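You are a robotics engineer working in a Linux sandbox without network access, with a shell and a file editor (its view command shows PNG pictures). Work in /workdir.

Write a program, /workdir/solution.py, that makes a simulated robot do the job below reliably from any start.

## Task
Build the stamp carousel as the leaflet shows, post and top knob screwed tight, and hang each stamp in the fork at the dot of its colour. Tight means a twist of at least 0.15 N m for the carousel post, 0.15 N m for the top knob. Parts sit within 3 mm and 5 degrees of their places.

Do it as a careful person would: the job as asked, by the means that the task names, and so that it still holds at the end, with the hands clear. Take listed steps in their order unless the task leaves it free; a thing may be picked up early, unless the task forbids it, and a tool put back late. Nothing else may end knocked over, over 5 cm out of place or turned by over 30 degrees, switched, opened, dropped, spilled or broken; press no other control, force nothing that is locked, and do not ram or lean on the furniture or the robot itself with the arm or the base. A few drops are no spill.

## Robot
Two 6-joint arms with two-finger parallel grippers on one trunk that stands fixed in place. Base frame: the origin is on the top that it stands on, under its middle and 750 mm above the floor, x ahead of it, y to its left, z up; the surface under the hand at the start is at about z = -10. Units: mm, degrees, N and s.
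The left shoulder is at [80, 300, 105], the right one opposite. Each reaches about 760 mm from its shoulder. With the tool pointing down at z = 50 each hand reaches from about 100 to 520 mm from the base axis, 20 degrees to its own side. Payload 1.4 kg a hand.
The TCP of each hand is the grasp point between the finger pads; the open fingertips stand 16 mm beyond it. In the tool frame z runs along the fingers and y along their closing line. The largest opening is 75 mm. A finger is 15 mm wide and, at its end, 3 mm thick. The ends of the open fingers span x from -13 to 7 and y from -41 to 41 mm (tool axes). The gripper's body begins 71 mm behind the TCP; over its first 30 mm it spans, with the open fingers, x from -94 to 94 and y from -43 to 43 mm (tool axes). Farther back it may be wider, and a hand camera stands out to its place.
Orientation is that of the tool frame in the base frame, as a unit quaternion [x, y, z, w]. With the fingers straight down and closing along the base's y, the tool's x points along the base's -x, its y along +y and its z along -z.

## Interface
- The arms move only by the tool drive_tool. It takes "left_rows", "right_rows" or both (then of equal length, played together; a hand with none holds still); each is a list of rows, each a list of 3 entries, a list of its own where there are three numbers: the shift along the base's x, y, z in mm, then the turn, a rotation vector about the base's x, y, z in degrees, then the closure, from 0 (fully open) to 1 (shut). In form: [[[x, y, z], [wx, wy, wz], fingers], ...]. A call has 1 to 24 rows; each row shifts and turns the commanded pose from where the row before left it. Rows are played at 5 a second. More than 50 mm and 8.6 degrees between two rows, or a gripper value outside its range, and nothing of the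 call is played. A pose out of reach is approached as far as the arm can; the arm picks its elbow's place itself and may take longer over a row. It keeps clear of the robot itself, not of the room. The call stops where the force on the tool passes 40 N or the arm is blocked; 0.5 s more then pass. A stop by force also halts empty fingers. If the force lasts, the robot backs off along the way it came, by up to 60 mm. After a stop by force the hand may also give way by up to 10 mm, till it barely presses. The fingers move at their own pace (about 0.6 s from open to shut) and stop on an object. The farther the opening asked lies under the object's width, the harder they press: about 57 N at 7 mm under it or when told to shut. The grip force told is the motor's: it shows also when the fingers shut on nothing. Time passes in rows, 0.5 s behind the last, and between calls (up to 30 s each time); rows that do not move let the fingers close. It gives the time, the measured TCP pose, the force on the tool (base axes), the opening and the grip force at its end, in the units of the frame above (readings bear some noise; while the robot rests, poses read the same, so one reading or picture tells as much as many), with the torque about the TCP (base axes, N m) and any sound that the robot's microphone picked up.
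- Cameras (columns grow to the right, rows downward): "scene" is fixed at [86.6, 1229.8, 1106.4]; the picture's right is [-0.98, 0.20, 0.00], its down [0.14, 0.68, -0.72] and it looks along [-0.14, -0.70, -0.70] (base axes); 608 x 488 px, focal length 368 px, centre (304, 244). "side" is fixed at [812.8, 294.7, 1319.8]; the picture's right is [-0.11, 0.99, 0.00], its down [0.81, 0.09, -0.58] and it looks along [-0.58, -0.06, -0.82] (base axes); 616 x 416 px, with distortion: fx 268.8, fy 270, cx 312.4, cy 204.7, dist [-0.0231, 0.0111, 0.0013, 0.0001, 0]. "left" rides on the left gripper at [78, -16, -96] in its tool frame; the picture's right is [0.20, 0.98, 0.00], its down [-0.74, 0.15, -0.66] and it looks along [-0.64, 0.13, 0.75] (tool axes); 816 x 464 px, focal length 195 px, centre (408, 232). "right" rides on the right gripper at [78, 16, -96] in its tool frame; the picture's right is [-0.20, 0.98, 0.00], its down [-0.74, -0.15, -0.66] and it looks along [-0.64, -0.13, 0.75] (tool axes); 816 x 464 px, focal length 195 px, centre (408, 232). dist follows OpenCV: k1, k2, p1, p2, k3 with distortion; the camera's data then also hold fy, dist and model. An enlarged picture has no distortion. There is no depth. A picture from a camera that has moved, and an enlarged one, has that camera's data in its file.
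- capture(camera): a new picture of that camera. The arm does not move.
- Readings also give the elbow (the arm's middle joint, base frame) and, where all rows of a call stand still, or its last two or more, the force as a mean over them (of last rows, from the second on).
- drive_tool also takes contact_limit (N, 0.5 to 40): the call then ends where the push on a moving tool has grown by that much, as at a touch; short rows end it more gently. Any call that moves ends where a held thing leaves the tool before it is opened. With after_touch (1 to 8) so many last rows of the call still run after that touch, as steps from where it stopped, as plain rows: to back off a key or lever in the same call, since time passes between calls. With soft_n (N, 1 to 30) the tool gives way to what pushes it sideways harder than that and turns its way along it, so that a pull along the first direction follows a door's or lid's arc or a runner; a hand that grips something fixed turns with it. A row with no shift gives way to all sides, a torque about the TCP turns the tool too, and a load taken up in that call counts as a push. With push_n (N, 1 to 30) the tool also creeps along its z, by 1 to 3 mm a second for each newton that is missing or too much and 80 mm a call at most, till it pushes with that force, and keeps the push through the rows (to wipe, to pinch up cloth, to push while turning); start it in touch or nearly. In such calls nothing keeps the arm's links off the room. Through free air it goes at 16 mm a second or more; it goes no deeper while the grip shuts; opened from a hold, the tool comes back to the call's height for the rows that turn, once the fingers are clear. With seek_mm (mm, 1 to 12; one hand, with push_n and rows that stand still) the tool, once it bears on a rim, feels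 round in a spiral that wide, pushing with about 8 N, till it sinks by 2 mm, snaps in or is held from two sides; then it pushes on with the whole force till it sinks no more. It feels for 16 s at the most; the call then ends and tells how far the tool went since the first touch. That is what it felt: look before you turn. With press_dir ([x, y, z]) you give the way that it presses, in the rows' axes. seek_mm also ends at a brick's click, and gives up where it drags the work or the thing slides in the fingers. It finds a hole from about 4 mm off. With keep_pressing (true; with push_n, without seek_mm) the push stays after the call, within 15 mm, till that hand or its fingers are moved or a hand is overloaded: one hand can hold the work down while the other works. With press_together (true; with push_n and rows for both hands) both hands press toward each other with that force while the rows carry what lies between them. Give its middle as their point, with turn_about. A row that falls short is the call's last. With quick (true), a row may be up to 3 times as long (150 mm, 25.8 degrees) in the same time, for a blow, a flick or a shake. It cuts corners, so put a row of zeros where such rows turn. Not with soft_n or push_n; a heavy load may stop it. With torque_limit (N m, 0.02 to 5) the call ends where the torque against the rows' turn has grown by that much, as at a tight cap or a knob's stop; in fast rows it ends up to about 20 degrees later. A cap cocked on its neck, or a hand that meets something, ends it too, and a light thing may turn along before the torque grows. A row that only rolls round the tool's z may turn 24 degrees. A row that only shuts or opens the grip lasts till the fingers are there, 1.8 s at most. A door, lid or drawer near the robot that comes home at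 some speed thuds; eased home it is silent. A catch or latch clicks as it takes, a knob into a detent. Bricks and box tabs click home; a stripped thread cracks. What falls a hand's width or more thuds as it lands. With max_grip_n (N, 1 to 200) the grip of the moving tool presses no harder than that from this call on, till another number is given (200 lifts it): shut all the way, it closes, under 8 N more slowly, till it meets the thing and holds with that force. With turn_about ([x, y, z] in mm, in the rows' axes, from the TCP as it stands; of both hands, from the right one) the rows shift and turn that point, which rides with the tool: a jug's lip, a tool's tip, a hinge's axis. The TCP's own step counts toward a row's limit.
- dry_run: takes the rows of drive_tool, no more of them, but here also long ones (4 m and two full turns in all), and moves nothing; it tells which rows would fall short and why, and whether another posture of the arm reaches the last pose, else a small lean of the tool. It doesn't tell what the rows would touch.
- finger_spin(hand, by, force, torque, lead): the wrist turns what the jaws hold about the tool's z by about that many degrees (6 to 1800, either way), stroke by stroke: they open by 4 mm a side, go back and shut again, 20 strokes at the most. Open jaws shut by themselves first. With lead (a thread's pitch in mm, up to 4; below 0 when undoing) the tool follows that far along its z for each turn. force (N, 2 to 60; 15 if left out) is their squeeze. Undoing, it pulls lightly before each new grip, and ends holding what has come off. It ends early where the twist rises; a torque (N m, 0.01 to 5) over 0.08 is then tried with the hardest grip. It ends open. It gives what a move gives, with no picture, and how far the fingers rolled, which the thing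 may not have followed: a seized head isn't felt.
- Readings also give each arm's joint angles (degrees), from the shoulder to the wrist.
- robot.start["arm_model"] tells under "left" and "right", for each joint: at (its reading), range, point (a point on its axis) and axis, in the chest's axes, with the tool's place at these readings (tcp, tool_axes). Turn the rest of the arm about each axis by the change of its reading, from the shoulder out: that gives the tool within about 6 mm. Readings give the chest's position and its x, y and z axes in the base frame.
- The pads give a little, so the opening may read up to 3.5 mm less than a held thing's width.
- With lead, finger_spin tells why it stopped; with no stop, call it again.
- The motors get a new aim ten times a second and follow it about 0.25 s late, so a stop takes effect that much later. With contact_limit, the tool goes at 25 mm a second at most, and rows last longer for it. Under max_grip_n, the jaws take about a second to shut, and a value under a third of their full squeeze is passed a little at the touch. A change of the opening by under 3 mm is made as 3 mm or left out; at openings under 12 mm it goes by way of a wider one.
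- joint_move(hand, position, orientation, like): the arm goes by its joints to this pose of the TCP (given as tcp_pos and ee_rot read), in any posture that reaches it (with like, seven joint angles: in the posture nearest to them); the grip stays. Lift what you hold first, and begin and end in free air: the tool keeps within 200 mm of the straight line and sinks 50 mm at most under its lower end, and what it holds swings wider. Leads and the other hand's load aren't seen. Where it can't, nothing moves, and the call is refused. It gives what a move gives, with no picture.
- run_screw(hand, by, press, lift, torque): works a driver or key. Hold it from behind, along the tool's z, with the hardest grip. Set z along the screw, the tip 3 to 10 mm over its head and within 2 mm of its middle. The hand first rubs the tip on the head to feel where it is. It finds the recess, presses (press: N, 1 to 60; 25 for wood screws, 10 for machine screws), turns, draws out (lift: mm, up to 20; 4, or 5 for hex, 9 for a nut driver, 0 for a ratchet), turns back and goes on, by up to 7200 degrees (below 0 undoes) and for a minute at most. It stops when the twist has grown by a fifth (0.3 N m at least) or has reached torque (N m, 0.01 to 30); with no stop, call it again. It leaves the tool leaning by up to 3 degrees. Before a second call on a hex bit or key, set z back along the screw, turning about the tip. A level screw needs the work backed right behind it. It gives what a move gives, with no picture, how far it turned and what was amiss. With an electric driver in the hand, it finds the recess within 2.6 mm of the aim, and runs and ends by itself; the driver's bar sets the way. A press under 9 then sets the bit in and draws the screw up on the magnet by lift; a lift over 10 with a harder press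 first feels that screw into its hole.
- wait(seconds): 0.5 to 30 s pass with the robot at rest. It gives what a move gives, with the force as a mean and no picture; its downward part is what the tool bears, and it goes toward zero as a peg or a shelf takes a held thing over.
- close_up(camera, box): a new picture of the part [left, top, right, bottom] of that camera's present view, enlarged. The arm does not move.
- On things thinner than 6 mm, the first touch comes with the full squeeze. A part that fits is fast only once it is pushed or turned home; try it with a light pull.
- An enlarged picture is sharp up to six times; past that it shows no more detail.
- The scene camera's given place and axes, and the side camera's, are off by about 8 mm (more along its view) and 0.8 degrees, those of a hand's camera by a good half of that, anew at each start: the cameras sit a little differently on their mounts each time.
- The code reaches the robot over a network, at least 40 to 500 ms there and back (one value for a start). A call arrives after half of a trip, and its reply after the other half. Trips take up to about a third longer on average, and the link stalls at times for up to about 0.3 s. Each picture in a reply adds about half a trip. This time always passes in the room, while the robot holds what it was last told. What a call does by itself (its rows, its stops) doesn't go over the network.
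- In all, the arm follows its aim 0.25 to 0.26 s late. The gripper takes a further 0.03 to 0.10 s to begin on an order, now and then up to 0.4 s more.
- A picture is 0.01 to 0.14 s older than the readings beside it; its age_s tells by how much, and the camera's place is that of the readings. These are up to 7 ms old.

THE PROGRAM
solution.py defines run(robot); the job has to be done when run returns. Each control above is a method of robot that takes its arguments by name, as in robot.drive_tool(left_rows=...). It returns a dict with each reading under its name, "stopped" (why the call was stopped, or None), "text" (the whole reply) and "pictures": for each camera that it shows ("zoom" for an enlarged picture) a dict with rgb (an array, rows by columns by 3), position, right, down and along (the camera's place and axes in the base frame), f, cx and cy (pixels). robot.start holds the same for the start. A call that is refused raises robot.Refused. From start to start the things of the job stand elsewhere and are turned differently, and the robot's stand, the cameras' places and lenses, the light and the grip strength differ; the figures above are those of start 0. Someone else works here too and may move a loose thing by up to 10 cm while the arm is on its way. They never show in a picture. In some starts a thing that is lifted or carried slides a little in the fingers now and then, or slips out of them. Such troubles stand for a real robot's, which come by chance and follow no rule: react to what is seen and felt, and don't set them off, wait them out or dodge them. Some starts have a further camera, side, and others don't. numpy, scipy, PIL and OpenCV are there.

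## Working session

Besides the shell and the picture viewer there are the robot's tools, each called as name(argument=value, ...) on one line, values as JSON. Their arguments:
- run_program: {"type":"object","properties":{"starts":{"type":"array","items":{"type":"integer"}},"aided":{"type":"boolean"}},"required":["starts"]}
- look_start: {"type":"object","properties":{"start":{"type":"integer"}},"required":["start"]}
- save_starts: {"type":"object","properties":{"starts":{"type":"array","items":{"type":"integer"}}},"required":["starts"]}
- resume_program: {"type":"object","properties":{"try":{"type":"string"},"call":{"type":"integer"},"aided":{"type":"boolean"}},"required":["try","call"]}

Start 0 reads:
clock: 0.0
left_tcp_pos: [397.5, 293.5, 117.3]
left_ee_rot: [-0.004, 1.0, -0.006, -0.006]
left_wrist_force: [0.0, -0.7, -0.1]
left_wrist_torque: [-0.04, 0.0, 0.0]
left_finger_gap: 75.0
left_finger_force: 0.1
left_joint angles: [0.6, 25.2, 0.0, 75.5, 80.0, 89.3, 1.1]
left_elbow: [193.0, 299.0, 343.9]
right_tcp_pos: [302.5, -242.2, 179.1]
right_ee_rot: [-0.003, 0.968, 0.066, 0.243]
right_wrist_force: [0.2, -0.9, 0.5]
right_wrist_torque: [0.02, 0.0, 0.04]
right_finger_gap: 75.0
right_finger_force: 0.0
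right_joint angles: [9.8, -21.1, 0.0, 111.4, 60.6, 87.3, 10.1]
right_elbow: [-14.0, -312.9, 350.9]
chest position: [0.0, -0.1, 104.9]
chest axes: [[1.0, 0.0, 0.0], [0.0, 1.0, 0.0], [0.0, 0.0, 1.0]]
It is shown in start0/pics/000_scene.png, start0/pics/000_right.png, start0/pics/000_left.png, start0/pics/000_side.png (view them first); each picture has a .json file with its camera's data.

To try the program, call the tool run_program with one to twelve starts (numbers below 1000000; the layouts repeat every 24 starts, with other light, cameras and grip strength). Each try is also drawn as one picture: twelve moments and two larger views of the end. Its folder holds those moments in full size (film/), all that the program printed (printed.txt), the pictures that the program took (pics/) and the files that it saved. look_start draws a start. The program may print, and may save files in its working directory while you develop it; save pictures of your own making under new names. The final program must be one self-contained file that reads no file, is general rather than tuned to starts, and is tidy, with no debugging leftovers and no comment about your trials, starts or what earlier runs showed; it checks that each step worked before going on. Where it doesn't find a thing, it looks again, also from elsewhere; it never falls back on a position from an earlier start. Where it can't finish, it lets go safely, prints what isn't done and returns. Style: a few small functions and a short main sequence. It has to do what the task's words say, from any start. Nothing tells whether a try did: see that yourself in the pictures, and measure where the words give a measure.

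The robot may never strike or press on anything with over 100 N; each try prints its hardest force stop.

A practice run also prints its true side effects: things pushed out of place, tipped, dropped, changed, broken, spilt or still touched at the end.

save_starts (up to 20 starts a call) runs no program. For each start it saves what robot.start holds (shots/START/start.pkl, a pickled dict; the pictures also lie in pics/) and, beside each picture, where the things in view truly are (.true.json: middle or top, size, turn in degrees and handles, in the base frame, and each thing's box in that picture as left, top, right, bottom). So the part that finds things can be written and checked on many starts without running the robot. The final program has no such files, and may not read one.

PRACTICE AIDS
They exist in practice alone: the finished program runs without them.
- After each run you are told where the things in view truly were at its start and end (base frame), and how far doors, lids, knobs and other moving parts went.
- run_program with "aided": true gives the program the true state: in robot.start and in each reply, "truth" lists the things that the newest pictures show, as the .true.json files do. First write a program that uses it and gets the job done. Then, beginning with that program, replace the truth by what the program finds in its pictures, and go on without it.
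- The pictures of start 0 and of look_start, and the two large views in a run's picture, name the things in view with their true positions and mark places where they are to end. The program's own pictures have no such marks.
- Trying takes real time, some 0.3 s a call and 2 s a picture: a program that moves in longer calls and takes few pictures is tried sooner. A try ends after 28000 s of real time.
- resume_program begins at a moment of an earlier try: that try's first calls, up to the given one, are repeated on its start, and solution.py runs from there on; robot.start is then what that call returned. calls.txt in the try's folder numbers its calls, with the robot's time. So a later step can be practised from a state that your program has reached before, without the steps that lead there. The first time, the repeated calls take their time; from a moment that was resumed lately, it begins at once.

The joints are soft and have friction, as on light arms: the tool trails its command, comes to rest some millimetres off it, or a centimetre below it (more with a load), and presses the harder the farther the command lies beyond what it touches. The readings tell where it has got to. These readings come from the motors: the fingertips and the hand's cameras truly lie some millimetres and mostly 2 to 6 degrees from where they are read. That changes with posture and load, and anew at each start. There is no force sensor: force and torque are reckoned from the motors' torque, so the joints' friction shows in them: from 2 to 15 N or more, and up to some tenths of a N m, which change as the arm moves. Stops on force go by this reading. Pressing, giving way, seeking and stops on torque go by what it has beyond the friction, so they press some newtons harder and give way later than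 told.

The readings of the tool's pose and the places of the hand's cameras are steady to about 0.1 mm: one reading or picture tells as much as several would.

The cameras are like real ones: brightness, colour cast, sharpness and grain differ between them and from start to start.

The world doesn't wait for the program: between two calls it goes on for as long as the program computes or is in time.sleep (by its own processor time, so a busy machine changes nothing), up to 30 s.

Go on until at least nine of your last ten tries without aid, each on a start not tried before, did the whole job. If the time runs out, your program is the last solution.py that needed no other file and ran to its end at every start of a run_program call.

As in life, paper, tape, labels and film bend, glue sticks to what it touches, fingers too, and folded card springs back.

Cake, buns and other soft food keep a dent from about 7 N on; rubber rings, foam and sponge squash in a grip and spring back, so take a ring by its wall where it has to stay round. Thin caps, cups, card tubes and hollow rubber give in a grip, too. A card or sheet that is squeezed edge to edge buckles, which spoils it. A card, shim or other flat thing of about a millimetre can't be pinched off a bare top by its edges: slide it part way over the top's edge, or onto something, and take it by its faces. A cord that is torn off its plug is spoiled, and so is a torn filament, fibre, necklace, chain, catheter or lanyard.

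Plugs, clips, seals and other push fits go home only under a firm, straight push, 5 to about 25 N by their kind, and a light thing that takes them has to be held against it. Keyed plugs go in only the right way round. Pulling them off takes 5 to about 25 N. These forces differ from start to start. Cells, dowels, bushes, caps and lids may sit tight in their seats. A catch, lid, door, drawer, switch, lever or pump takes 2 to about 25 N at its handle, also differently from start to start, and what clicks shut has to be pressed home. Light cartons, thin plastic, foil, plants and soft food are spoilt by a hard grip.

```bash
cd /workdir && ls -laR . | head -60 && cat start0/pics/*.json && nproc && free -g && python3 -c "import cv2, scipy, numpy, sys; print(cv2.__version__, scipy.__version__, numpy.__version__, sys.version)"; pip list 2>/dev/null
```

```text
.:
total 16
drwxr-xr-x  4 agent agent 4096 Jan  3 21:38 .
drwxr-xr-x 22 root  root  4096 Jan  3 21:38 ..
drwxr-xr-x  2 agent agent 4096 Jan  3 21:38 pics
drwxr-xr-x  3 agent agent 4096 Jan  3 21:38 start0

./pics:
total 8
drwxr-xr-x 2 agent agent 4096 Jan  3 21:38 .
drwxr-xr-x 4 agent agent 4096 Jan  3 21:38 ..

./start0:
total 12
drwxr-xr-x 3 agent agent 4096 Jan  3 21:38 .
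drwxr-xr-x 4 agent agent 4096 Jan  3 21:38 ..
drwxr-xr-x 2 agent agent 4096 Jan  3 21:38 pics

./start0/pics:
total 1836
drwxr-xr-x 2 agent agent   4096 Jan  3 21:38 .
drwxr-xr-x 3 agent agent   4096 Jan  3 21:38 ..
-rw-r--r-- 1 agent agent    194 Jan  1  1970 000_left.json
-rw-r--r-- 1 agent agent 588904 Jan  1  1970 000_left.png
-rw-r--r-- 1 agent agent    197 Jan  1  1970 000_right.json
-rw-r--r-- 1 agent agent 488698 Jan  1  1970 000_right.png
-rw-r--r-- 1 agent agent    196 Jan  1  1970 000_scene.json
-rw-r--r-- 1 agent agent 405567 Jan  1  1970 000_scene.png
-rw-r--r-- 1 agent agent    274 Jan  1  1970 000_side.json
-rw-r--r-- 1 agent agent 360772 Jan  1  1970 000_side.png
{"position": [320.8, 277.6, 215.5], "right": [-0.2107, 0.9775, -0.0094], "down": [0.7458, 0.167, 0.6449], "along": [0.6319, 0.129, -0.7642], "f": 195.4, "cx": 408.0, "cy": 232.0, "age_s": 0.033}{"position": [187.2, -235.7, 228.9], "right": [0.1425, 0.9655, 0.2178], "down": [0.3489, -0.2551, 0.9018], "along": [0.9263, -0.0525, -0.3732], "f": 195.4, "cx": 408.0, "cy": 232.0, "age_s": 0.029}{"position": [86.6, 1229.8, 1106.4], "right": [-0.9796, 0.2009, 0.0], "down": [0.1398, 0.6817, -0.7181], "along": [-0.1442, -0.7035, -0.6959], "f": 368.4, "cx": 304.0, "cy": 244.0, "age_s": 0.017}{"position": [812.8, 294.7, 1319.8], "right": [-0.1069, 0.9943, 0.0], "down": [0.8109, 0.0872, -0.5787], "along": [-0.5753, -0.0618, -0.8156], "f": 268.8, "cx": 312.4, "cy": 204.7, "fy": 270.0, "dist": [-0.0231, 0.0111, 0.0013, 0.0001, 0], "model": "radial", "age_s": 0.031}2
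               total        used        free      shared  buff/cache   available
Mem:               3           0           3           0           0           3
Swap:              0           0           0
4.12.0 1.16.1 2.3.5 3.13.15 (main, Aug  5 2026, 12:25:43) [GCC 15.3.0]
```

View /workdir/start0/pics/000_scene.png

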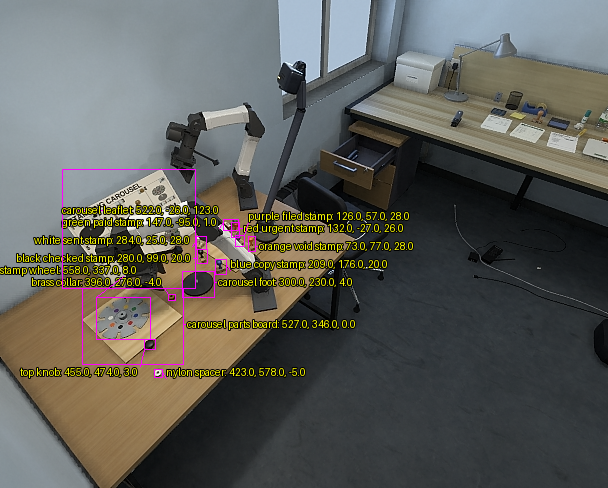

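View /workdir/start0/pics/000_right.png

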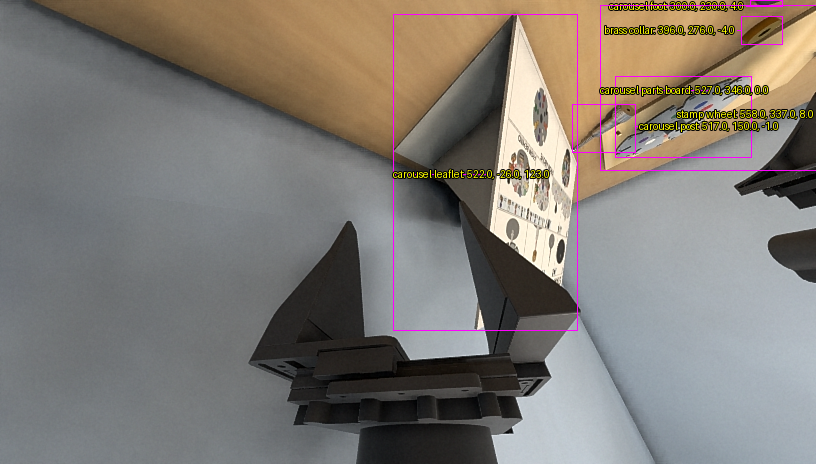

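View /workdir/start0/pics/000_left.png

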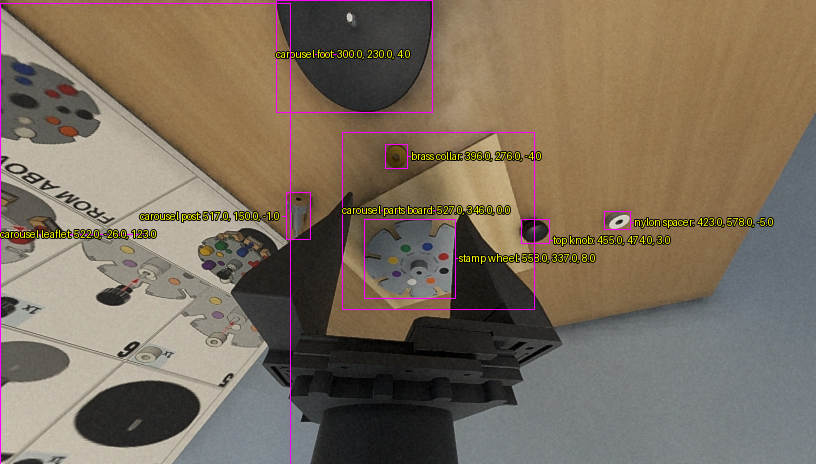

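View /workdir/start0/pics/000_side.png

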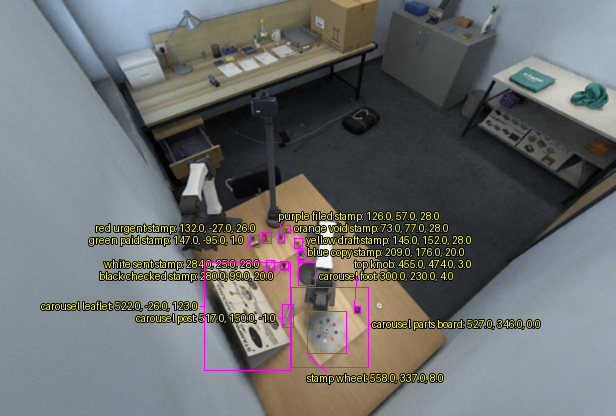

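save_starts(starts=[0,1,2,3,4,5,6,7,8,9,10,11,12,13,14,15,16,17,18,19])

```text
shots/0: start.pkl, pics/000_scene.true.json, pics/000_right.true.json, pics/000_left.true.json, pics/000_side.true.json
shots/1: start.pkl, pics/000_scene.true.json, pics/000_right.true.json, pics/000_left.true.json, pics/000_side.true.json
shots/2: start.pkl, pics/000_scene.true.json, pics/000_right.true.json, pics/000_left.true.json, pics/000_side.true.json
shots/3: start.pkl, pics/000_scene.true.json, pics/000_right.true.json, pics/000_left.true.json, pics/000_side.true.json
shots/4: start.pkl, pics/000_scene.true.json, pics/000_right.true.json, pics/000_left.true.json, pics/000_side.true.json
shots/5: start.pkl, pics/000_scene.true.json, pics/000_right.true.json, pics/000_left.true.json, pics/000_side.true.json
shots/6: start.pkl, pics/000_scene.true.json, pics/000_right.true.json, pics/000_left.true.json, pics/000_side.true.json
shots/7: start.pkl, pics/000_scene.true.json, pics/000_right.true.json, pics/000_left.true.json, pics/000_side.true.json
shots/8: start.pkl, pics/000_scene.true.json, pics/000_right.true.json, pics/000_left.true.json, pics/000_side.true.json
shots/9: start.pkl, pics/000_scene.true.json, pics/000_right.true.json, pics/000_left.true.json, pics/000_side.true.json
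start 10: the simulator could not run this start; take another
shots/11: start.pkl, pics/000_scene.true.json, pics/000_right.true.json, pics/000_left.true.json, pics/000_side.true.json
shots/12: start.pkl, pics/000_scene.true.json, pics/000_right.true.json, pics/000_left.true.json, pics/000_side.true.json
shots/13: start.pkl, pics/000_scene.true.json, pics/000_right.true.json, pics/000_left.true.json, pics/000_side.true.json
shots/14: start.pkl, pics/000_scene.true.json, pics/000_right.true.json, pics/000_left.true.json, pics/000_side.true.json
shots/15: start.pkl, pics/000_scene.true.json, pics/000_right.true.json, pics/000_left.true.json, pics/000_side.true.json
shots/16: start.pkl, pics/000_scene.true.json, pics/000_right.true.json, pics/000_left.true.json
shots/17: start.pkl, pics/000_scene.true.json, pics/000_right.true.json, pics/000_left.true.json, pics/000_side.true.json
shots/18: start.pkl, pics/000_scene.true.json, pics/000_right.true.json, pics/000_left.true.json, pics/000_side.true.json
shots/19: start.pkl, pics/000_scene.true.json, pics/000_right.true.json, pics/000_left.true.json, pics/000_side.true.json
```

```bash
cd /workdir && ls shots/0/pics && cat shots/0/pics/000_scene.true.json && echo && cat shots/0/pics/000_side.true.json && python3 -c "
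import pickle
d=pickle.load(open('shots/0/start.pkl','rb'))
for k,v in d.items():
    if k!='pictures': print(k,':',v)
for c,p in d['pictures'].items():
    print(c,{k:(v if k!='rgb' else v.shape) for k,v in p.items()})
"
```

```text
000_left.json
000_left.png
000_left.true.json
000_right.json
000_right.png
000_right.true.json
000_scene.json
000_scene.png
000_scene.true.json
000_side.json
000_side.png
000_side.true.json
{"time_s": 0.0, "things": [{"name": "carousel foot", "centre": [300.0, 230.0, 4.0], "size": [120.0, 120.0, 28.0], "yaw": -134.0, "tilt": 0, "foot_top_z": [-10.0, 18.0], "box": [182, 271, 214, 297]}, {"name": "brass collar", "centre": [396.0, 276.0, -4.0], "size": [24.0, 24.0, 11.0], "yaw": 67.0, "tilt": 0, "foot_top_z": [-10.0, 1.0], "box": [168, 294, 175, 300]}, {"name": "red urgent stamp", "centre": [132.0, -27.0, 26.0], "size": [40.0, 23.0, 60.0], "yaw": -108.0, "tilt": 19, "foot_top_z": [-10.0, 62.0], "box": [231, 222, 239, 237]}, {"name": "blue copy stamp", "centre": [209.0, 176.0, 20.0], "size": [40.0, 23.0, 60.0], "yaw": 16.0, "tilt": 0, "foot_top_z": [-10.0, 50.0], "box": [215, 259, 226, 274]}, {"name": "green paid stamp", "centre": [147.0, -95.0, 1.0], "size": [40.0, 23.0, 60.0], "yaw": 121.0, "tilt": 88, "foot_top_z": [-11.0, 14.0], "box": [223, 219, 238, 230]}, {"name": "yellow draft stamp", "centre": [145.0, 152.0, 28.0], "size": [40.0, 23.0, 60.0], "yaw": -140.0, "tilt": 0, "foot_top_z": [-2.0, 58.0]}, {"name": "purple filed stamp", "centre": [126.0, 57.0, 28.0], "size": [40.0, 23.0, 60.0], "yaw": -140.0, "tilt": 0, "foot_top_z": [-2.0, 58.0], "box": [235, 235, 244, 246]}, {"name": "white sent stamp", "centre": [284.0, 25.0, 28.0], "size": [40.0, 23.0, 60.0], "yaw": -124.0, "tilt": 0, "foot_top_z": [-2.0, 58.0], "box": [196, 236, 206, 249]},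 {"name": "orange void stamp", "centre": [73.0, 77.0, 28.0], "size": [40.0, 23.0, 60.0], "yaw": -80.0, "tilt": 0, "foot_top_z": [-2.0, 58.0], "box": [248, 236, 255, 251]}, {"name": "black checked stamp", "centre": [280.0, 99.0, 20.0], "size": [40.0, 23.0, 60.0], "yaw": -71.0, "tilt": 0, "foot_top_z": [-10.0, 50.0], "box": [197, 249, 207, 263]}, {"name": "stamp wheel", "centre": [558.0, 337.0, 8.0], "size": [177.0, 177.0, 19.0], "yaw": -140.0, "tilt": 0, "foot_top_z": [-2.0, 17.0], "box": [96, 297, 150, 339]}, {"name": "nylon spacer", "centre": [423.0, 578.0, -5.0], "size": [22.0, 22.0, 9.0], "yaw": -167.0, "tilt": 0, "foot_top_z": [-10.0, 0.0], "box": [154, 369, 162, 377]}, {"name": "carousel post", "centre": [517.0, 150.0, -1.0], "size": [26.0, 26.0, 101.0], "yaw": 77.0, "tilt": 97, "foot_top_z": [-23.0, 21.0]}, {"name": "top knob", "centre": [455.0, 474.0, 3.0], "size": [30.0, 30.0, 25.0], "yaw": 128.0, "tilt": 0, "foot_top_z": [-10.0, 15.0], "box": [144, 339, 155, 349]}, {"name": "carousel parts board", "centre": [527.0, 346.0, 0.0], "size": [230.0, 270.0, 19.0], "yaw": -140.0, "tilt": 0, "foot_top_z": [-10.0, 9.0], "box": [82, 288, 183, 364]}, {"name": "carousel leaflet", "centre": [522.0, -26.0, 123.0], "size": [420.0, 193.0, 265.0], "yaw": -140.0, "tilt": 0, "foot_top_z": [-10.0, 256.0], "box": [62, 169, 195, 288]}]}
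{"time_s": 0.0, "things": [{"name": "carousel foot", "centre": [300.0, 230.0, 4.0], "size": [120.0, 120.0, 28.0], "yaw": -134.0, "tilt": 0, "foot_top_z": [-10.0, 18.0], "box": [298, 262, 315, 285]}, {"name": "brass collar", "centre": [396.0, 276.0, -4.0], "size": [24.0, 24.0, 11.0], "yaw": 67.0, "tilt": 0, "foot_top_z": [-10.0, 1.0]}, {"name": "red urgent stamp", "centre": [132.0, -27.0, 26.0], "size": [40.0, 23.0, 60.0], "yaw": -108.0, "tilt": 19, "foot_top_z": [-10.0, 62.0], "box": [262, 232, 271, 243]}, {"name": "blue copy stamp", "centre": [209.0, 176.0, 20.0], "size": [40.0, 23.0, 60.0], "yaw": 16.0, "tilt": 0, "foot_top_z": [-10.0, 50.0], "box": [298, 250, 303, 260]}, {"name": "green paid stamp", "centre": [147.0, -95.0, 1.0], "size": [40.0, 23.0, 60.0], "yaw": 121.0, "tilt": 88, "foot_top_z": [-11.0, 14.0], "box": [250, 235, 259, 247]}, {"name": "yellow draft stamp", "centre": [145.0, 152.0, 28.0], "size": [40.0, 23.0, 60.0], "yaw": -140.0, "tilt": 0, "foot_top_z": [-2.0, 58.0], "box": [294, 238, 302, 248]}, {"name": "purple filed stamp", "centre": [126.0, 57.0, 28.0], "size": [40.0, 23.0, 60.0], "yaw": -140.0, "tilt": 0, "foot_top_z": [-2.0, 58.0], "box": [278, 233, 284, 243]}, {"name": "white sent stamp", "centre": [284.0, 25.0, 28.0], "size": [40.0, 23.0, 60.0], "yaw": -124.0, "tilt": 0, "foot_top_z": [-2.0, 58.0], "box": [266, 260, 274, 270]}, {"name": "orange void stamp", "centre": [73.0, 77.0, 28.0], "size": [40.0, 23.0, 60.0], "yaw": -80.0, "tilt": 0, "foot_top_z": [-2.0, 58.0], "box": [283, 225, 290, 233]}, {"name": "black checked stamp", "centre": [280.0, 99.0, 20.0], "size": [40.0, 23.0, 60.0], "yaw": -71.0, "tilt": 0, "foot_top_z": [-10.0, 50.0], "box": [280, 261, 288, 270]}, {"name": "stamp wheel", "centre": [558.0, 337.0, 8.0], "size": [177.0, 177.0,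 19.0], "yaw": -140.0, "tilt": 0, "foot_top_z": [-2.0, 17.0], "box": [307, 311, 346, 353]}, {"name": "nylon spacer", "centre": [423.0, 578.0, -5.0], "size": [22.0, 22.0, 9.0], "yaw": -167.0, "tilt": 0, "foot_top_z": [-10.0, 0.0]}, {"name": "carousel post", "centre": [517.0, 150.0, -1.0], "size": [26.0, 26.0, 101.0], "yaw": 77.0, "tilt": 97, "foot_top_z": [-23.0, 21.0], "box": [282, 304, 293, 327]}, {"name": "top knob", "centre": [455.0, 474.0, 3.0], "size": [30.0, 30.0, 25.0], "yaw": 128.0, "tilt": 0, "foot_top_z": [-10.0, 15.0], "box": [354, 306, 360, 313]}, {"name": "carousel parts board", "centre": [527.0, 346.0, 0.0], "size": [230.0, 270.0, 19.0], "yaw": -140.0, "tilt": 0, "foot_top_z": [-10.0, 9.0], "box": [291, 287, 368, 367]}, {"name": "carousel leaflet", "centre": [522.0, -26.0, 123.0], "size": [420.0, 193.0, 265.0], "yaw": -140.0, "tilt": 0, "foot_top_z": [-10.0, 256.0], "box": [204, 262, 290, 370]}]}stopped : None
text : clock: 0.0
left_tcp_pos: [397.5, 293.5, 117.3]
left_ee_rot: [-0.004, 1.0, -0.006, -0.006]
left_wrist_force: [0.0, -0.7, -0.1]
left_wrist_torque: [-0.04, 0.0, 0.0]
left_finger_gap: 75.0
left_finger_force: 0.1
left_joint angles: [0.6, 25.2, 0.0, 75.5, 80.0, 89.3, 1.1]
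left_elbow: [193.0, 299.0, 343.9]
right_tcp_pos: [302.5, -242.2, 179.1]
right_ee_rot: [-0.003, 0.968, 0.066, 0.243]
right_wrist_force: [0.2, -0.9, 0.5]
right_wrist_torque: [0.02, 0.0, 0.04]
right_finger_gap: 75.0
right_finger_force: 0.0
right_joint angles: [9.8, -21.1, 0.0, 111.4, 60.6, 87.3, 10.1]
right_elbow: [-14.0, -312.9, 350.9]
chest position: [0.0, -0.1, 104.9]
chest axes: [[1.0, 0.0, 0.0], [0.0, 1.0, 0.0], [0.0, 0.0, 1.0]]
clock : 0.0
left_tcp_pos : [397.5, 293.5, 117.3]
left_ee_rot : [-0.004, 1.0, -0.006, -0.006]
left_wrist_force : [0.0, -0.7, -0.1]
left_wrist_torque : [-0.04, 0.0, 0.0]
left_finger_gap : 75.0
left_finger_force : 0.1
left_joint angles : [0.6, 25.2, 0.0, 75.5, 80.0, 89.3, 1.1]
left_elbow : [193.0, 299.0, 343.9]
right_tcp_pos : [302.5, -242.2, 179.1]
right_ee_rot : [-0.003, 0.968, 0.066, 0.243]
right_wrist_force : [0.2, -0.9, 0.5]
right_wrist_torque : [0.02, 0.0, 0.04]
right_finger_gap : 75.0
right_finger_force : 0.0
right_joint angles : [9.8, -21.1, 0.0, 111.4, 60.6, 87.3, 10.1]
right_elbow : [-14.0, -312.9, 350.9]
chest position : [0.0, -0.1, 104.9]
chest axes : [[1.0, 0.0, 0.0], [0.0, 1.0, 0.0], [0.0, 0.0, 1.0]]
arm_model : {'left': {'at': [0.61, 25.23, 0.0, 75.5, 79.96, 89.33, 1.08], 'range': [[-148.0, 173.0], [-88.0, 118.0], [0.0, 0.0], [2.0, 175.0], [-88.0, 88.0], [2.0, 178.0], [-118.0, 118.0]], 'point': [[60.0, 300.0, -40.9], [80.0, 299.8, 0.0], [80.0, 299.8, 0.0], [192.5, 298.6, 238.8], [444.4, 295.9, 252.1], [483.0, 295.5, 177.7], [443.1, 295.5, 142.9]], 'axis': [[0.0, 0.0, -1.0], [0.0107, 0.9999, 0.0], [0.0, 0.0, 0.0], [0.0107, 0.9999, 0.0], [0.0107, 0.9999, 0.0], [0.9999, -0.0107, -0.0122], [0.0123, 0.0116, 0.9999]], 'slides': [False, False, False, False, False, False, False], 'tcp': [397.5, 293.6, 12.4], 'tool_axes': [[-0.9999, -0.0082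, 0.0124], [-0.0083, 0.9999, -0.0115], [-0.0123, -0.0116, -0.9999]]}, 'right': {'at': [9.81, -21.09, 0.0, 111.45, 60.6, 87.3, 10.14], 'range': [[-148.0, 173.0], [-88.0, 118.0], [0.0, 0.0], [2.0, 175.0], [-88.0, 88.0], [2.0, 178.0], [-118.0, 118.0]], 'point': [[60.0, -300.0, -40.9], [79.7, -296.6, 0.0], [79.7, -296.6, 0.0], [-13.9, -312.8, 246.4], [227.9, -270.9, 304.8], [297.3, -259.0, 259.3], [279.9, -260.3, 209.3]], 'axis': [[0.0, 0.0, 1.0], [-0.1704, 0.9854, 0.0], [0.0, 0.0, 0.0], [-0.1704, 0.9854, 0.0], [-0.1704, 0.9854, 0.0], [-0.8615, -0.149, -0.4855], [0.4698, 0.129, -0.8733]], 'slides': [False, False, False, False, False, False, False], 'tcp': [302.6, -242.2, 74.2], 'tool_axes': [[-0.882, 0.0259, -0.4706], [-0.0381, 0.9913, 0.126], [0.4698, 0.129, -0.8733]]}}
scene {'position': array([  86.6, 1229.8, 1106.4]), 'right': array([-0.9796,  0.2009,  0.    ]), 'down': array([ 0.1398,  0.6817, -0.7181]), 'along': array([-0.1442, -0.7035, -0.6959]), 'f': 368.4, 'cx': 304.0, 'cy': 244.0, 'age_s': 0.017, 'rgb': (488, 608, 3)}
right {'position': array([ 187.2, -235.7,  228.9]), 'right': array([0.1425, 0.9655, 0.2178]), 'down': array([ 0.3489, -0.2551,  0.9018]), 'along': array([ 0.9263, -0.0525, -0.3732]), 'f': 195.4, 'cx': 408.0, 'cy': 232.0, 'age_s': 0.029, 'rgb': (464, 816, 3)}
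left {'position': array([320.8, 277.6, 215.5]), 'right': array([-0.2107,  0.9775, -0.0094]), 'down': array([0.7458, 0.167 , 0.6449]), 'along': array([ 0.6319,  0.129 , -0.7642]), 'f': 195.4, 'cx': 408.0, 'cy': 232.0, 'age_s': 0.033, 'rgb': (464, 816, 3)}
side {'position': array([ 812.8,  294.7, 1319.8]), 'right': array([-0.1069,  0.9943,  0.    ]), 'down': array([ 0.8109,  0.0872, -0.5787]), 'along': array([-0.5753, -0.0618, -0.8156]), 'f': 268.8, 'cx': 312.4, 'cy': 204.7, 'fy': 270.0, 'dist': array([-0.0231,  0.0111,  0.0013,  0.0001,  0.    ]), 'model': 'radial', 'age_s': 0.031, 'rgb': (416, 616, 3)}
```

save_starts(starts=[20,21,22,23,34,24,25,26,27,28,29,30,31,32,33,35,36,37,38,39])

```text
shots/20: start.pkl, pics/000_scene.true.json, pics/000_right.true.json, pics/000_left.true.json, pics/000_side.true.json
shots/21: start.pkl, pics/000_scene.true.json, pics/000_right.true.json, pics/000_left.true.json, pics/000_side.true.json
shots/22: start.pkl, pics/000_scene.true.json, pics/000_right.true.json, pics/000_left.true.json, pics/000_side.true.json
shots/23: start.pkl, pics/000_scene.true.json, pics/000_right.true.json, pics/000_left.true.json, pics/000_side.true.json
start 34: the simulator could not run this start; take another
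shots/24: start.pkl, pics/000_scene.true.json, pics/000_right.true.json, pics/000_left.true.json, pics/000_side.true.json
shots/25: start.pkl, pics/000_scene.true.json, pics/000_right.true.json, pics/000_left.true.json, pics/000_side.true.json
shots/26: start.pkl, pics/000_scene.true.json, pics/000_right.true.json, pics/000_left.true.json, pics/000_side.true.json
shots/27: start.pkl, pics/000_scene.true.json, pics/000_right.true.json, pics/000_left.true.json, pics/000_side.true.json
shots/28: start.pkl, pics/000_scene.true.json, pics/000_right.true.json, pics/000_left.true.json, pics/000_side.true.json
shots/29: start.pkl, pics/000_scene.true.json, pics/000_right.true.json, pics/000_left.true.json, pics/000_side.true.json
shots/30: start.pkl, pics/000_scene.true.json, pics/000_right.true.json, pics/000_left.true.json, pics/000_side.true.json
shots/31: start.pkl, pics/000_scene.true.json, pics/000_right.true.json, pics/000_left.true.json, pics/000_side.true.json
shots/32: start.pkl, pics/000_scene.true.json, pics/000_right.true.json, pics/000_left.true.json, pics/000_side.true.json
shots/33: start.pkl, pics/000_scene.true.json, pics/000_right.true.json, pics/000_left.true.json, pics/000_side.true.json
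shots/35: start.pkl, pics/000_scene.true.json, pics/000_right.true.json, pics/000_left.true.json, pics/000_side.true.json
shots/36: start.pkl, pics/000_scene.true.json, pics/000_right.true.json, pics/000_left.true.json, pics/000_side.true.json
shots/37: start.pkl, pics/000_scene.true.json, pics/000_right.true.json, pics/000_left.true.json, pics/000_side.true.json
shots/38: start.pkl, pics/000_scene.true.json, pics/000_right.true.json, pics/000_left.true.json, pics/000_side.true.json
shots/39: start.pkl, pics/000_scene.true.json, pics/000_right.true.json, pics/000_left.true.json, pics/000_side.true.json
```

```bash
cd /workdir && cat > lay.py <<'E'
import json,glob,pickle,sys
for s in map(int,sys.argv[1:]):
    T={}
    for f in glob.glob(f'shots/{s}/pics/*.true.json'):
        for t in json.load(open(f))['things']: T[t['name']]=t
    if not T: continue
    d=pickle.load(open(f'shots/{s}/start.pkl','rb'))
    print('== start',s,'L',d['left_tcp_pos'],'R',d['right_tcp_pos'],d['chest position'],{c:(p['position'].tolist() if c in('scene','side') else '',p['f'],p['rgb'].shape[:2]) for c,p in d['pictures'].items()})
    for n,t in T.items():
        print('  %-24s'%n,t['centre'],t['size'],t['yaw'],t['tilt'],t['foot_top_z'],{k:v for k,v in t.items() if k not in('name','centre','size','yaw','tilt','foot_top_z','box')} or '')
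E
python3 lay.py 0 1 2 3 4 5 6
```

```text
== start 0 L [397.5, 293.5, 117.3] R [302.5, -242.2, 179.1] [0.0, -0.1, 104.9] {'scene': ([86.6, 1229.8, 1106.4], 368.4, (488, 608)), 'right': ('', 195.4, (464, 816)), 'left': ('', 195.4, (464, 816)), 'side': ([812.8, 294.7, 1319.8], 268.8, (416, 616))}
  carousel foot            [300.0, 230.0, 4.0] [120.0, 120.0, 28.0] -134.0 0 [-10.0, 18.0] 
  brass collar             [396.0, 276.0, -4.0] [24.0, 24.0, 11.0] 67.0 0 [-10.0, 1.0] 
  red urgent stamp         [132.0, -27.0, 26.0] [40.0, 23.0, 60.0] -108.0 19 [-10.0, 62.0] 
  blue copy stamp          [209.0, 176.0, 20.0] [40.0, 23.0, 60.0] 16.0 0 [-10.0, 50.0] 
  green paid stamp         [147.0, -95.0, 1.0] [40.0, 23.0, 60.0] 121.0 88 [-11.0, 14.0] 
  yellow draft stamp       [145.0, 152.0, 28.0] [40.0, 23.0, 60.0] -140.0 0 [-2.0, 58.0] 
  purple filed stamp       [126.0, 57.0, 28.0] [40.0, 23.0, 60.0] -140.0 0 [-2.0, 58.0] 
  white sent stamp         [284.0, 25.0, 28.0] [40.0, 23.0, 60.0] -124.0 0 [-2.0, 58.0] 
  orange void stamp        [73.0, 77.0, 28.0] [40.0, 23.0, 60.0] -80.0 0 [-2.0, 58.0] 
  black checked stamp      [280.0, 99.0, 20.0] [40.0, 23.0, 60.0] -71.0 0 [-10.0, 50.0] 
  stamp wheel              [558.0, 337.0, 8.0] [177.0, 177.0, 19.0] -140.0 0 [-2.0, 17.0] 
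  nylon spacer             [423.0, 578.0, -5.0] [22.0, 22.0, 9.0] -167.0 0 [-10.0, 0.0] 
  carousel post            [517.0, 150.0, -1.0] [26.0, 26.0, 101.0] 77.0 97 [-23.0, 21.0] 
  top knob                 [455.0, 474.0, 3.0] [30.0, 30.0, 25.0] 128.0 0 [-10.0, 15.0] 
  carousel parts board     [527.0, 346.0, 0.0] [230.0, 270.0, 19.0] -140.0 0 [-10.0, 9.0] 
  carousel leaflet         [522.0, -26.0, 123.0] [420.0, 193.0, 265.0] -140.0 0 [-10.0, 256.0] 
== start 1 L [397.5, 293.2, 112.4] R [398.1, -293.9, 121.5] [-0.1, 0.2, 105.0] {'scene': ([-148.6, 230.4, 1537.8], 376.9, (488, 608)), 'right': ('', 195.4, (464, 816)), 'left': ('', 195.4, (464, 816)), 'side': ([-1196.4, 345.2, 504.3], 333.6, (416, 616))}
  carousel foot            [357.0, -140.0, 11.0] [120.0, 120.0, 28.0] -115.0 0 [-3.0, 25.0] 
  brass collar             [341.0, 1.0, 10.0] [24.0, 24.0, 11.0] -71.0 0 [5.0, 16.0] 
  red urgent stamp         [336.0, -393.0, 35.0] [40.0, 23.0, 60.0] -90.0 0 [5.0, 65.0] 
  blue copy stamp          [325.0, -250.0, 27.0] [40.0, 23.0, 60.0] -171.0 0 [-3.0, 57.0] 
  green paid stamp         [396.0, -393.0, 35.0] [40.0, 23.0, 60.0] -90.0 0 [5.0, 65.0] 
  yellow draft stamp       [216.0, -316.0, 35.0] [40.0, 23.0, 60.0] -90.0 0 [5.0, 65.0] 
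  purple filed stamp       [276.0, -393.0, 35.0] [40.0, 23.0, 60.0] -90.0 0 [5.0, 65.0] 
  white sent stamp         [410.0, -262.0, 27.0] [40.0, 23.0, 60.0] -18.0 0 [-3.0, 57.0] 
  orange void stamp        [226.0, -454.0, 27.0] [40.0, 23.0, 60.0] -13.0 0 [-3.0, 57.0] 
  black checked stamp      [347.0, -342.0, 35.0] [40.0, 23.0, 60.0] 19.0 0 [5.0, 65.0] 
  stamp wheel              [344.0, 118.0, 14.0] [177.0, 177.0, 19.0] -90.0 0 [5.0, 24.0] 
  nylon spacer             [70.0, 120.0, 1.0] [22.0, 22.0, 9.0] -112.0 0 [-3.0, 6.0] 
  carousel post            [470.0, 61.0, 8.0] [26.0, 26.0, 101.0] -21.0 91 [-8.0, 25.0] 
  top knob                 [122.0, 187.0, 9.0] [30.0, 30.0, 25.0] -3.0 0 [-3.0, 22.0] 
  stamp board              [306.0, -355.0, 1.0] [150.0, 250.0, 8.0] -90.0 0 [-3.0, 5.0] 
  carousel parts board     [318.0, 100.0, 6.0] [230.0, 270.0, 19.0] -90.0 0 [-3.0, 16.0] 
== start 2 L [397.6, 293.7, 112.6] R [397.5, -293.0, 120.8] [-0.0, 0.1, 104.9] {'scene': ([-178.5, 330.2, 1370.5], 384.1, (488, 608)), 'right': ('', 195.4, (464, 816)), 'left': ('', 195.4, (464, 816)), 'side': ([-629.3, -2261.9, 1370.3], 252.2, (416, 616))}
  carousel foot            [408.0, -111.0, 6.0] [120.0, 120.0, 28.0] 75.0 0 [-8.0, 20.0] 
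  brass collar             [408.0, -2.0, -2.0] [24.0, 24.0, 11.0] 70.0 0 [-8.0, 3.0] 
  red urgent stamp         [402.0, -340.0, 30.0] [40.0, 23.0, 60.0] -86.0 0 [0.0, 60.0] 
  blue copy stamp          [346.0, -268.0, 30.0] [40.0, 23.0, 60.0] -112.0 0 [0.0, 60.0] 
  green paid stamp         [462.0, -336.0, 30.0] [40.0, 23.0, 60.0] -86.0 0 [0.0, 60.0] 
  yellow draft stamp       [277.0, -272.0, 30.0] [40.0, 23.0, 60.0] -86.0 0 [0.0, 60.0] 
  purple filed stamp       [386.0, -414.0, 4.0] [40.0, 23.0, 60.0] 46.0 93 [-12.0, 20.0] 
  white sent stamp         [457.0, -260.0, 30.0] [40.0, 23.0, 60.0] -86.0 0 [0.0, 60.0] 
  orange void stamp        [174.0, -396.0, 22.0] [40.0, 23.0, 60.0] -151.0 0 [-8.0, 52.0] 
  black checked stamp      [397.0, -264.0, 30.0] [40.0, 23.0, 60.0] -86.0 0 [0.0, 60.0] 
  stamp wheel              [374.0, 170.0, 10.0] [177.0, 177.0, 19.0] -86.0 0 [0.0, 19.0] 
  nylon spacer             [77.0, 155.0, -3.0] [22.0, 22.0, 9.0] -94.0 0 [-8.0, 1.0] 
  carousel post            [507.0, 32.0, 1.0] [26.0, 26.0, 101.0] -20.0 97 [-23.0, 24.0] 
  top knob                 [167.0, 253.0, 5.0] [30.0, 30.0, 25.0] 65.0 0 [-8.0, 17.0] 
  stamp board              [369.0, -304.0, -4.0] [150.0, 250.0, 8.0] -86.0 0 [-8.0, 0.0] 
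  carousel parts board     [349.0, 151.0, 2.0] [230.0, 270.0, 19.0] -86.0 0 [-8.0, 11.0] 
== start 3 L [397.9, 292.8, 120.6] R [305.4, -294.2, 124.4] [0.0, 0.2, 105.3] {'scene': ([673.1, 355.7, 1448.6], 295.4, (488, 608)), 'right': ('', 195.4, (464, 816)), 'left': ('', 195.4, (464, 816)), 'side': ([-1799.7, -599.6, 1448.7], 239.2, (416, 616))}
  carousel foot            [395.0, 155.0, 8.0] [120.0, 120.0, 28.0] 43.0 0 [-6.0, 22.0] 
  brass collar             [455.0, 247.0, 0.0] [24.0, 24.0, 11.0] -110.0 0 [-6.0, 5.0] 
  red urgent stamp         [237.0, -94.0, 32.0] [40.0, 23.0, 60.0] -125.0 0 [2.0, 62.0] 
  blue copy stamp          [284.0, 76.0, 29.0] [40.0, 23.0, 60.0] -156.0 16 [-6.0, 64.0] 
  green paid stamp         [285.0, -130.0, 32.0] [40.0, 23.0, 60.0] -107.0 0 [2.0, 62.0] 
  yellow draft stamp       [209.0, 71.0, 32.0] [40.0, 23.0, 60.0] -132.0 0 [2.0, 62.0] 
  purple filed stamp       [166.0, -61.0, 29.0] [40.0, 23.0, 60.0] -164.0 17 [-6.0, 65.0] 
  white sent stamp         [330.0, -64.0, 32.0] [40.0, 23.0, 60.0] -55.0 0 [2.0, 62.0] 
  orange void stamp        [131.0, 54.0, 30.0] [40.0, 23.0, 60.0] -21.0 21 [-6.0, 66.0] 
  black checked stamp      [290.0, 13.0, 32.0] [40.0, 23.0, 60.0] 57.0 0 [2.0, 62.0] 
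  stamp wheel              [624.0, 292.0, 12.0] [177.0, 177.0, 19.0] -134.0 0 [2.0, 21.0] 
  nylon spacer             [447.0, 499.0, -1.0] [22.0, 22.0, 9.0] -162.0 0 [-6.0, 4.0] 
  carousel post            [611.0, 154.0, 53.0] [26.0, 26.0, 101.0] -134.0 0 [2.0, 104.0] 
  top knob                 [403.0, 554.0, 7.0] [30.0, 30.0, 25.0] -179.0 0 [-6.0, 19.0] 
  carousel parts board     [593.0, 297.0, 4.0] [230.0, 270.0, 19.0] -134.0 0 [-6.0, 13.0] 
  stamp board              [251.0, -17.0, -2.0] [150.0, 250.0, 8.0] -132.0 0 [-6.0, 2.0] 
== start 4 L [397.2, 293.8, 112.8] R [397.5, -292.8, 121.4] [-0.0, -0.0, 105.0] {'scene': ([-1187.6, 300.3, 1492.5], 436.1, (488, 608)), 'right': ('', 195.4, (464, 816)), 'left': ('', 195.4, (464, 816)), 'side': ([-1282.5, -2310.7, 761.0], 414.8, (416, 616))}
  carousel foot            [323.0, -141.0, 9.0] [120.0, 120.0, 28.0] -111.0 0 [-5.0, 23.0] 
  brass collar             [352.0, -17.0, 9.0] [24.0, 24.0, 11.0] -43.0 0 [3.0, 14.0] 
  red urgent stamp         [351.0, -418.0, 33.0] [40.0, 23.0, 60.0] -72.0 0 [3.0, 63.0] 
  blue copy stamp          [302.0, -331.0, 33.0] [40.0, 23.0, 60.0] -92.0 0 [3.0, 63.0] 
  green paid stamp         [405.0, -420.0, 33.0] [40.0, 23.0, 60.0] 67.0 0 [3.0, 63.0] 
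  yellow draft stamp       [242.0, -329.0, 33.0] [40.0, 23.0, 60.0] -92.0 0 [3.0, 63.0] 
  purple filed stamp       [300.0, -407.0, 33.0] [40.0, 23.0, 60.0] -92.0 0 [3.0, 63.0] 
  white sent stamp         [422.0, -335.0, 33.0] [40.0, 23.0, 60.0] -92.0 0 [3.0, 63.0] 
  orange void stamp        [170.0, -461.0, 25.0] [40.0, 23.0, 60.0] 97.0 0 [-5.0, 55.0] 
  black checked stamp      [323.0, -257.0, 25.0] [40.0, 23.0, 60.0] 149.0 0 [-5.0, 55.0] 
  stamp wheel              [384.0, 102.0, 13.0] [177.0, 177.0, 19.0] -92.0 0 [3.0, 22.0] 
  carousel post            [466.0, -9.0, 54.0] [26.0, 26.0, 101.0] -92.0 0 [3.0, 104.0] 
  top knob                 [268.0, 104.0, 16.0] [30.0, 30.0, 25.0] 1.0 0 [3.0, 28.0] 
  stamp board              [331.0, -370.0, -1.0] [150.0, 250.0, 8.0] -92.0 0 [-5.0, 3.0] 
  carousel parts board     [357.0, 85.0, 5.0] [230.0, 270.0, 19.0] -92.0 0 [-5.0, 14.0] 
  carousel leaflet         [617.0, -182.0, 128.0] [420.0, 193.0, 265.0] -91.0 0 [-5.0, 260.0] 
== start 5 L [396.2, 293.0, 112.1] R [397.6, -294.0, 120.7] [-0.1, 0.1, 105.1] {'scene': ([-1147.9, -2501.5, 1351.2], 521.9, (488, 608)), 'right': ('', 195.4, (464, 816)), 'left': ('', 195.4, (464, 816)), 'side': ([-1168.7, 288.1, 487.5], 330.1, (416, 616))}
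  carousel foot            [332.0, -119.0, 10.0] [120.0, 120.0, 28.0] -91.0 0 [-4.0, 24.0] 
  red urgent stamp         [377.0, -373.0, 34.0] [40.0, 23.0, 60.0] -87.0 0 [4.0, 64.0] 
  blue copy stamp          [272.0, -225.0, 26.0] [40.0, 23.0, 60.0] -114.0 0 [-4.0, 56.0] 
  green paid stamp         [449.0, -401.0, 34.0] [40.0, 23.0, 60.0] 67.0 0 [4.0, 64.0] 
  yellow draft stamp       [254.0, -302.0, 34.0] [40.0, 23.0, 60.0] -87.0 0 [4.0, 64.0] 
  purple filed stamp       [325.0, -409.0, 34.0] [40.0, 23.0, 60.0] 174.0 0 [4.0, 64.0] 
  white sent stamp         [412.0, -222.0, 26.0] [40.0, 23.0, 60.0] -66.0 0 [-4.0, 56.0] 
  orange void stamp        [149.0, -443.0, 26.0] [40.0, 23.0, 60.0] -152.0 0 [-4.0, 56.0] 
  black checked stamp      [333.0, -225.0, 26.0] [40.0, 23.0, 60.0] 22.0 0 [-4.0, 56.0] 
  stamp wheel              [360.0, 138.0, 14.0] [177.0, 177.0, 19.0] -87.0 0 [4.0, 23.0] 
  nylon spacer             [212.0, 122.0, 9.0] [22.0, 22.0, 9.0] -30.0 0 [4.0, 14.0] 
  carousel post            [451.0, 34.0, 55.0] [26.0, 26.0, 101.0] -87.0 0 [4.0, 106.0] 
  top knob                 [236.0, 177.0, 17.0] [30.0, 30.0, 25.0] 74.0 0 [4.0, 29.0] 
  stamp board              [345.0, -336.0, 0.0] [150.0, 250.0, 8.0] -87.0 0 [-4.0, 4.0] 
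  carousel parts board     [335.0, 119.0, 6.0] [230.0, 270.0, 19.0] -87.0 0 [-4.0, 15.0] 
  red tape gun             [306.0, -378.0, -130.0] [307.0, 125.0, 58.0] 3.0 0 [-159.0, -101.0] {'handles': [[213.0, -399.0, -130.0]]}
== start 6 L [397.5, 293.8, 112.1] R [398.3, -292.7, 120.3] [0.1, 0.1, 105.2] {'scene': ([-1010.4, 193.2, 1315.7], 348.8, (488, 608)), 'right': ('', 195.4, (464, 816)), 'left': ('', 195.4, (464, 816)), 'side': ([609.1, 410.8, 1314.8], 264.1, (416, 616))}
  carousel foot            [381.0, -17.0, 14.0] [120.0, 120.0, 28.0] 46.0 0 [0.0, 28.0] 
  brass collar             [431.0, 128.0, 11.0] [24.0, 24.0, 11.0] 5.0 30 [-1.0, 23.0] 
  red urgent stamp         [351.0, -245.0, 38.0] [40.0, 23.0, 60.0] -94.0 0 [8.0, 68.0] 
  blue copy stamp          [297.0, -164.0, 38.0] [40.0, 23.0, 60.0] -94.0 0 [8.0, 68.0] 
  green paid stamp         [429.0, -240.0, 38.0] [40.0, 23.0, 60.0] 102.0 0 [8.0, 68.0] 
  yellow draft stamp       [237.0, -160.0, 38.0] [40.0, 23.0, 60.0] -94.0 0 [8.0, 68.0] 
  purple filed stamp       [301.0, -277.0, 38.0] [40.0, 23.0, 60.0] -173.0 0 [8.0, 68.0] 
  white sent stamp         [439.0, -182.0, 38.0] [40.0, 23.0, 60.0] 97.0 0 [8.0, 68.0] 
  orange void stamp        [145.0, -213.0, 30.0] [40.0, 23.0, 60.0] 6.0 0 [0.0, 60.0] 
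  black checked stamp      [344.0, -172.0, 38.0] [40.0, 23.0, 60.0] 120.0 0 [8.0, 68.0] 
  stamp wheel              [407.0, 271.0, 17.0] [177.0, 177.0, 19.0] -97.0 0 [8.0, 27.0] 
  nylon spacer             [280.0, 276.0, 13.0] [22.0, 22.0, 9.0] -153.0 0 [8.0, 17.0] 
  carousel post            [479.0, 154.0, 59.0] [26.0, 26.0, 101.0] -97.0 0 [8.0, 109.0] 
  top knob                 [161.0, 383.0, 12.0] [30.0, 30.0, 25.0] -51.0 0 [0.0, 25.0] 
  carousel parts board     [379.0, 256.0, 9.0] [230.0, 270.0, 19.0] -97.0 0 [0.0, 19.0] 
  stamp board              [324.0, -204.0, 4.0] [150.0, 250.0, 8.0] -94.0 0 [0.0, 8.0] 
```

```bash
cd /workdir && cat > plan.py <<'E'
import json,glob,pickle,sys,numpy as np,cv2
def truth(s):
    T={}
    for k in (s,s+24,s+48):
      for f in glob.glob(f'shots/{k}/pics/*.true.json'):
        for t in json.load(open(f))['things']: T.setdefault(t['name'],t)
    return T
COL={'red':(0,0,255),'blue':(255,0,0),'green':(0,160,0),'yellow':(0,200,220),'purple':(160,0,160),'white':(170,170,170),'orange':(0,128,255),'black':(0,0,0)}
def draw(s):
    T=truth(s); sc=0.36
    im=np.full((int(950*sc),int(1400*sc),3),255,np.uint8)
    P=lambda x,y:(int((700-y)*sc),int((850-x)*sc))
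    cv2.putText(im,str(s),(5,20),0,0.7,(0,0,0),2)
    for y in(300,-300): cv2.circle(im,P(60,y),int(45*sc),(100,100,100),-1)
    cv2.circle(im,P(0,0),4,(0,0,0),-1)
    for n,t in sorted(T.items(),key=lambda a:-a[1]['size'][0]):
        c=t['centre'];sz=t['size'];a=np.radians(t['yaw'])
        R=np.array([[np.cos(a),-np.sin(a)],[np.sin(a),np.cos(a)]])
        col=COL.get(n.split()[0],(90,90,90))
        if any(k in n for k in('foot','collar','wheel','spacer','knob','post')):
            cv2.circle(im,P(*c[:2]),int(sz[0]/2*sc),col,1); cv2.putText(im,n.split()[-1][:2]+(str(t['tilt']) if t['tilt']>3 else ''),P(c[0]+15,c[1]+20),0,0.4,(200,0,0) if t['tilt']<4 else (0,0,255),1)
        else:
            pts=[P(*(np.array(c[:2])+R@np.array([i*sz[0]/2,j*sz[1]/2]))) for i,j in((1,1),(1,-1),(-1,-1),(-1,1))]
            if n.endswith('stamp'):
                cv2.fillPoly(im,[np.array(pts)],col)
                if t['tilt']>3: cv2.putText(im,str(t['tilt']),P(c[0]+15,c[1]+20),0,0.4,(0,0,255),1)
            else: cv2.polylines(im,[np.array(pts)],True,col,1)
            if not any(k in n for k in('stamp','carousel')): cv2.putText(im,n,P(*c[:2]),0,0.4,(0,0,0),1)
    cv2.rectangle(im,(0,0),(im.shape[1]-1,im.shape[0]-1),(0,0,0))
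    return im
if __name__=='__main__':
  for k in(0,1):
    ims=[draw(s) for s in range(12*k,12*k+12)]
    cv2.imwrite(f'pics/plan{k}.png',np.vstack([np.hstack(ims[i*3:i*3+3]) for i in range(4)]))
E
python3 plan.py; python3 lay.py 24 25 | cut -c1-150
```

```text
== start 24 L [397.5, 293.5, 117.4] R [302.5, -242.5, 179.1] [-0.1, 0.2, 104.9] {'scene': ([514.2, 403.6, 1561.0], 304.9, (488, 608)), 'right': ('', 1
  carousel foot            [300.0, 230.0, 11.0] [120.0, 120.0, 28.0] -134.0 0 [-3.0, 25.0] 
  brass collar             [396.0, 276.0, 3.0] [24.0, 24.0, 11.0] 67.0 0 [-3.0, 8.0] 
  red urgent stamp         [132.0, -27.0, 32.0] [40.0, 23.0, 60.0] -108.0 19 [-3.0, 68.0] 
  blue copy stamp          [209.0, 176.0, 27.0] [40.0, 23.0, 60.0] 16.0 0 [-3.0, 57.0] 
  green paid stamp         [147.0, -95.0, 8.0] [40.0, 23.0, 60.0] 121.0 88 [-4.0, 21.0] 
  yellow draft stamp       [145.0, 152.0, 35.0] [40.0, 23.0, 60.0] -140.0 0 [5.0, 65.0] 
  purple filed stamp       [126.0, 57.0, 35.0] [40.0, 23.0, 60.0] -140.0 0 [5.0, 65.0] 
  white sent stamp         [284.0, 25.0, 35.0] [40.0, 23.0, 60.0] -124.0 0 [5.0, 65.0] 
  orange void stamp        [73.0, 77.0, 35.0] [40.0, 23.0, 60.0] -80.0 0 [5.0, 65.0] 
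  black checked stamp      [280.0, 99.0, 27.0] [40.0, 23.0, 60.0] -71.0 0 [-3.0, 57.0] 
  stamp wheel              [558.0, 337.0, 15.0] [177.0, 177.0, 19.0] -140.0 0 [5.0, 24.0] 
  nylon spacer             [423.0, 578.0, 2.0] [22.0, 22.0, 9.0] -167.0 0 [-3.0, 7.0] 
  carousel post            [517.0, 150.0, 6.0] [26.0, 26.0, 101.0] 77.0 97 [-16.0, 28.0] 
  top knob                 [455.0, 474.0, 10.0] [30.0, 30.0, 25.0] 128.0 0 [-3.0, 22.0] 
  carousel parts board     [527.0, 346.0, 7.0] [230.0, 270.0, 19.0] -140.0 0 [-3.0, 16.0] Traceback (most recent call last):
  File "/workdir/plan.py", line 33, in <module>
    ims=[draw(s) for s in range(12*k,12*k+12)]
         ~~~~^^^
  File "/workdir/plan.py", line 16, in draw
    for n,t in sorted(T.items(),key=lambda a:-a[1]['size'][0]):
               ~~~~~~^^^^^^^^^^^^^^^^^^^^^^^^^^^^^^^^^^^^^^^^^
  File "/workdir/plan.py", line 16, in <lambda>
    for n,t in sorted(T.items(),key=lambda a:-a[1]['size'][0]):
                                              ~~~~^^^^^^^^
KeyError: 'size'
Traceback (most recent call last):
  File "/workdir/lay.py", line 10, in <module>
    print('  %-24s'%n,t['centre'],t['size'],t['yaw'],t['tilt'],t['foot_top_z'],{k:v for k,v in t.items() if k not in('name','centre','size','yaw','tilt','foot_top_z','box')} or '')
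                                  ~^^^^^^^^
KeyError: 'size'
```

View /workdir/pics/plan0.png

```text
The path /workdir/pics/plan0.png does not exist. Please provide a valid path.
```

View /workdir/pics/plan1.png

```text
The path /workdir/pics/plan1.png does not exist. Please provide a valid path.
```

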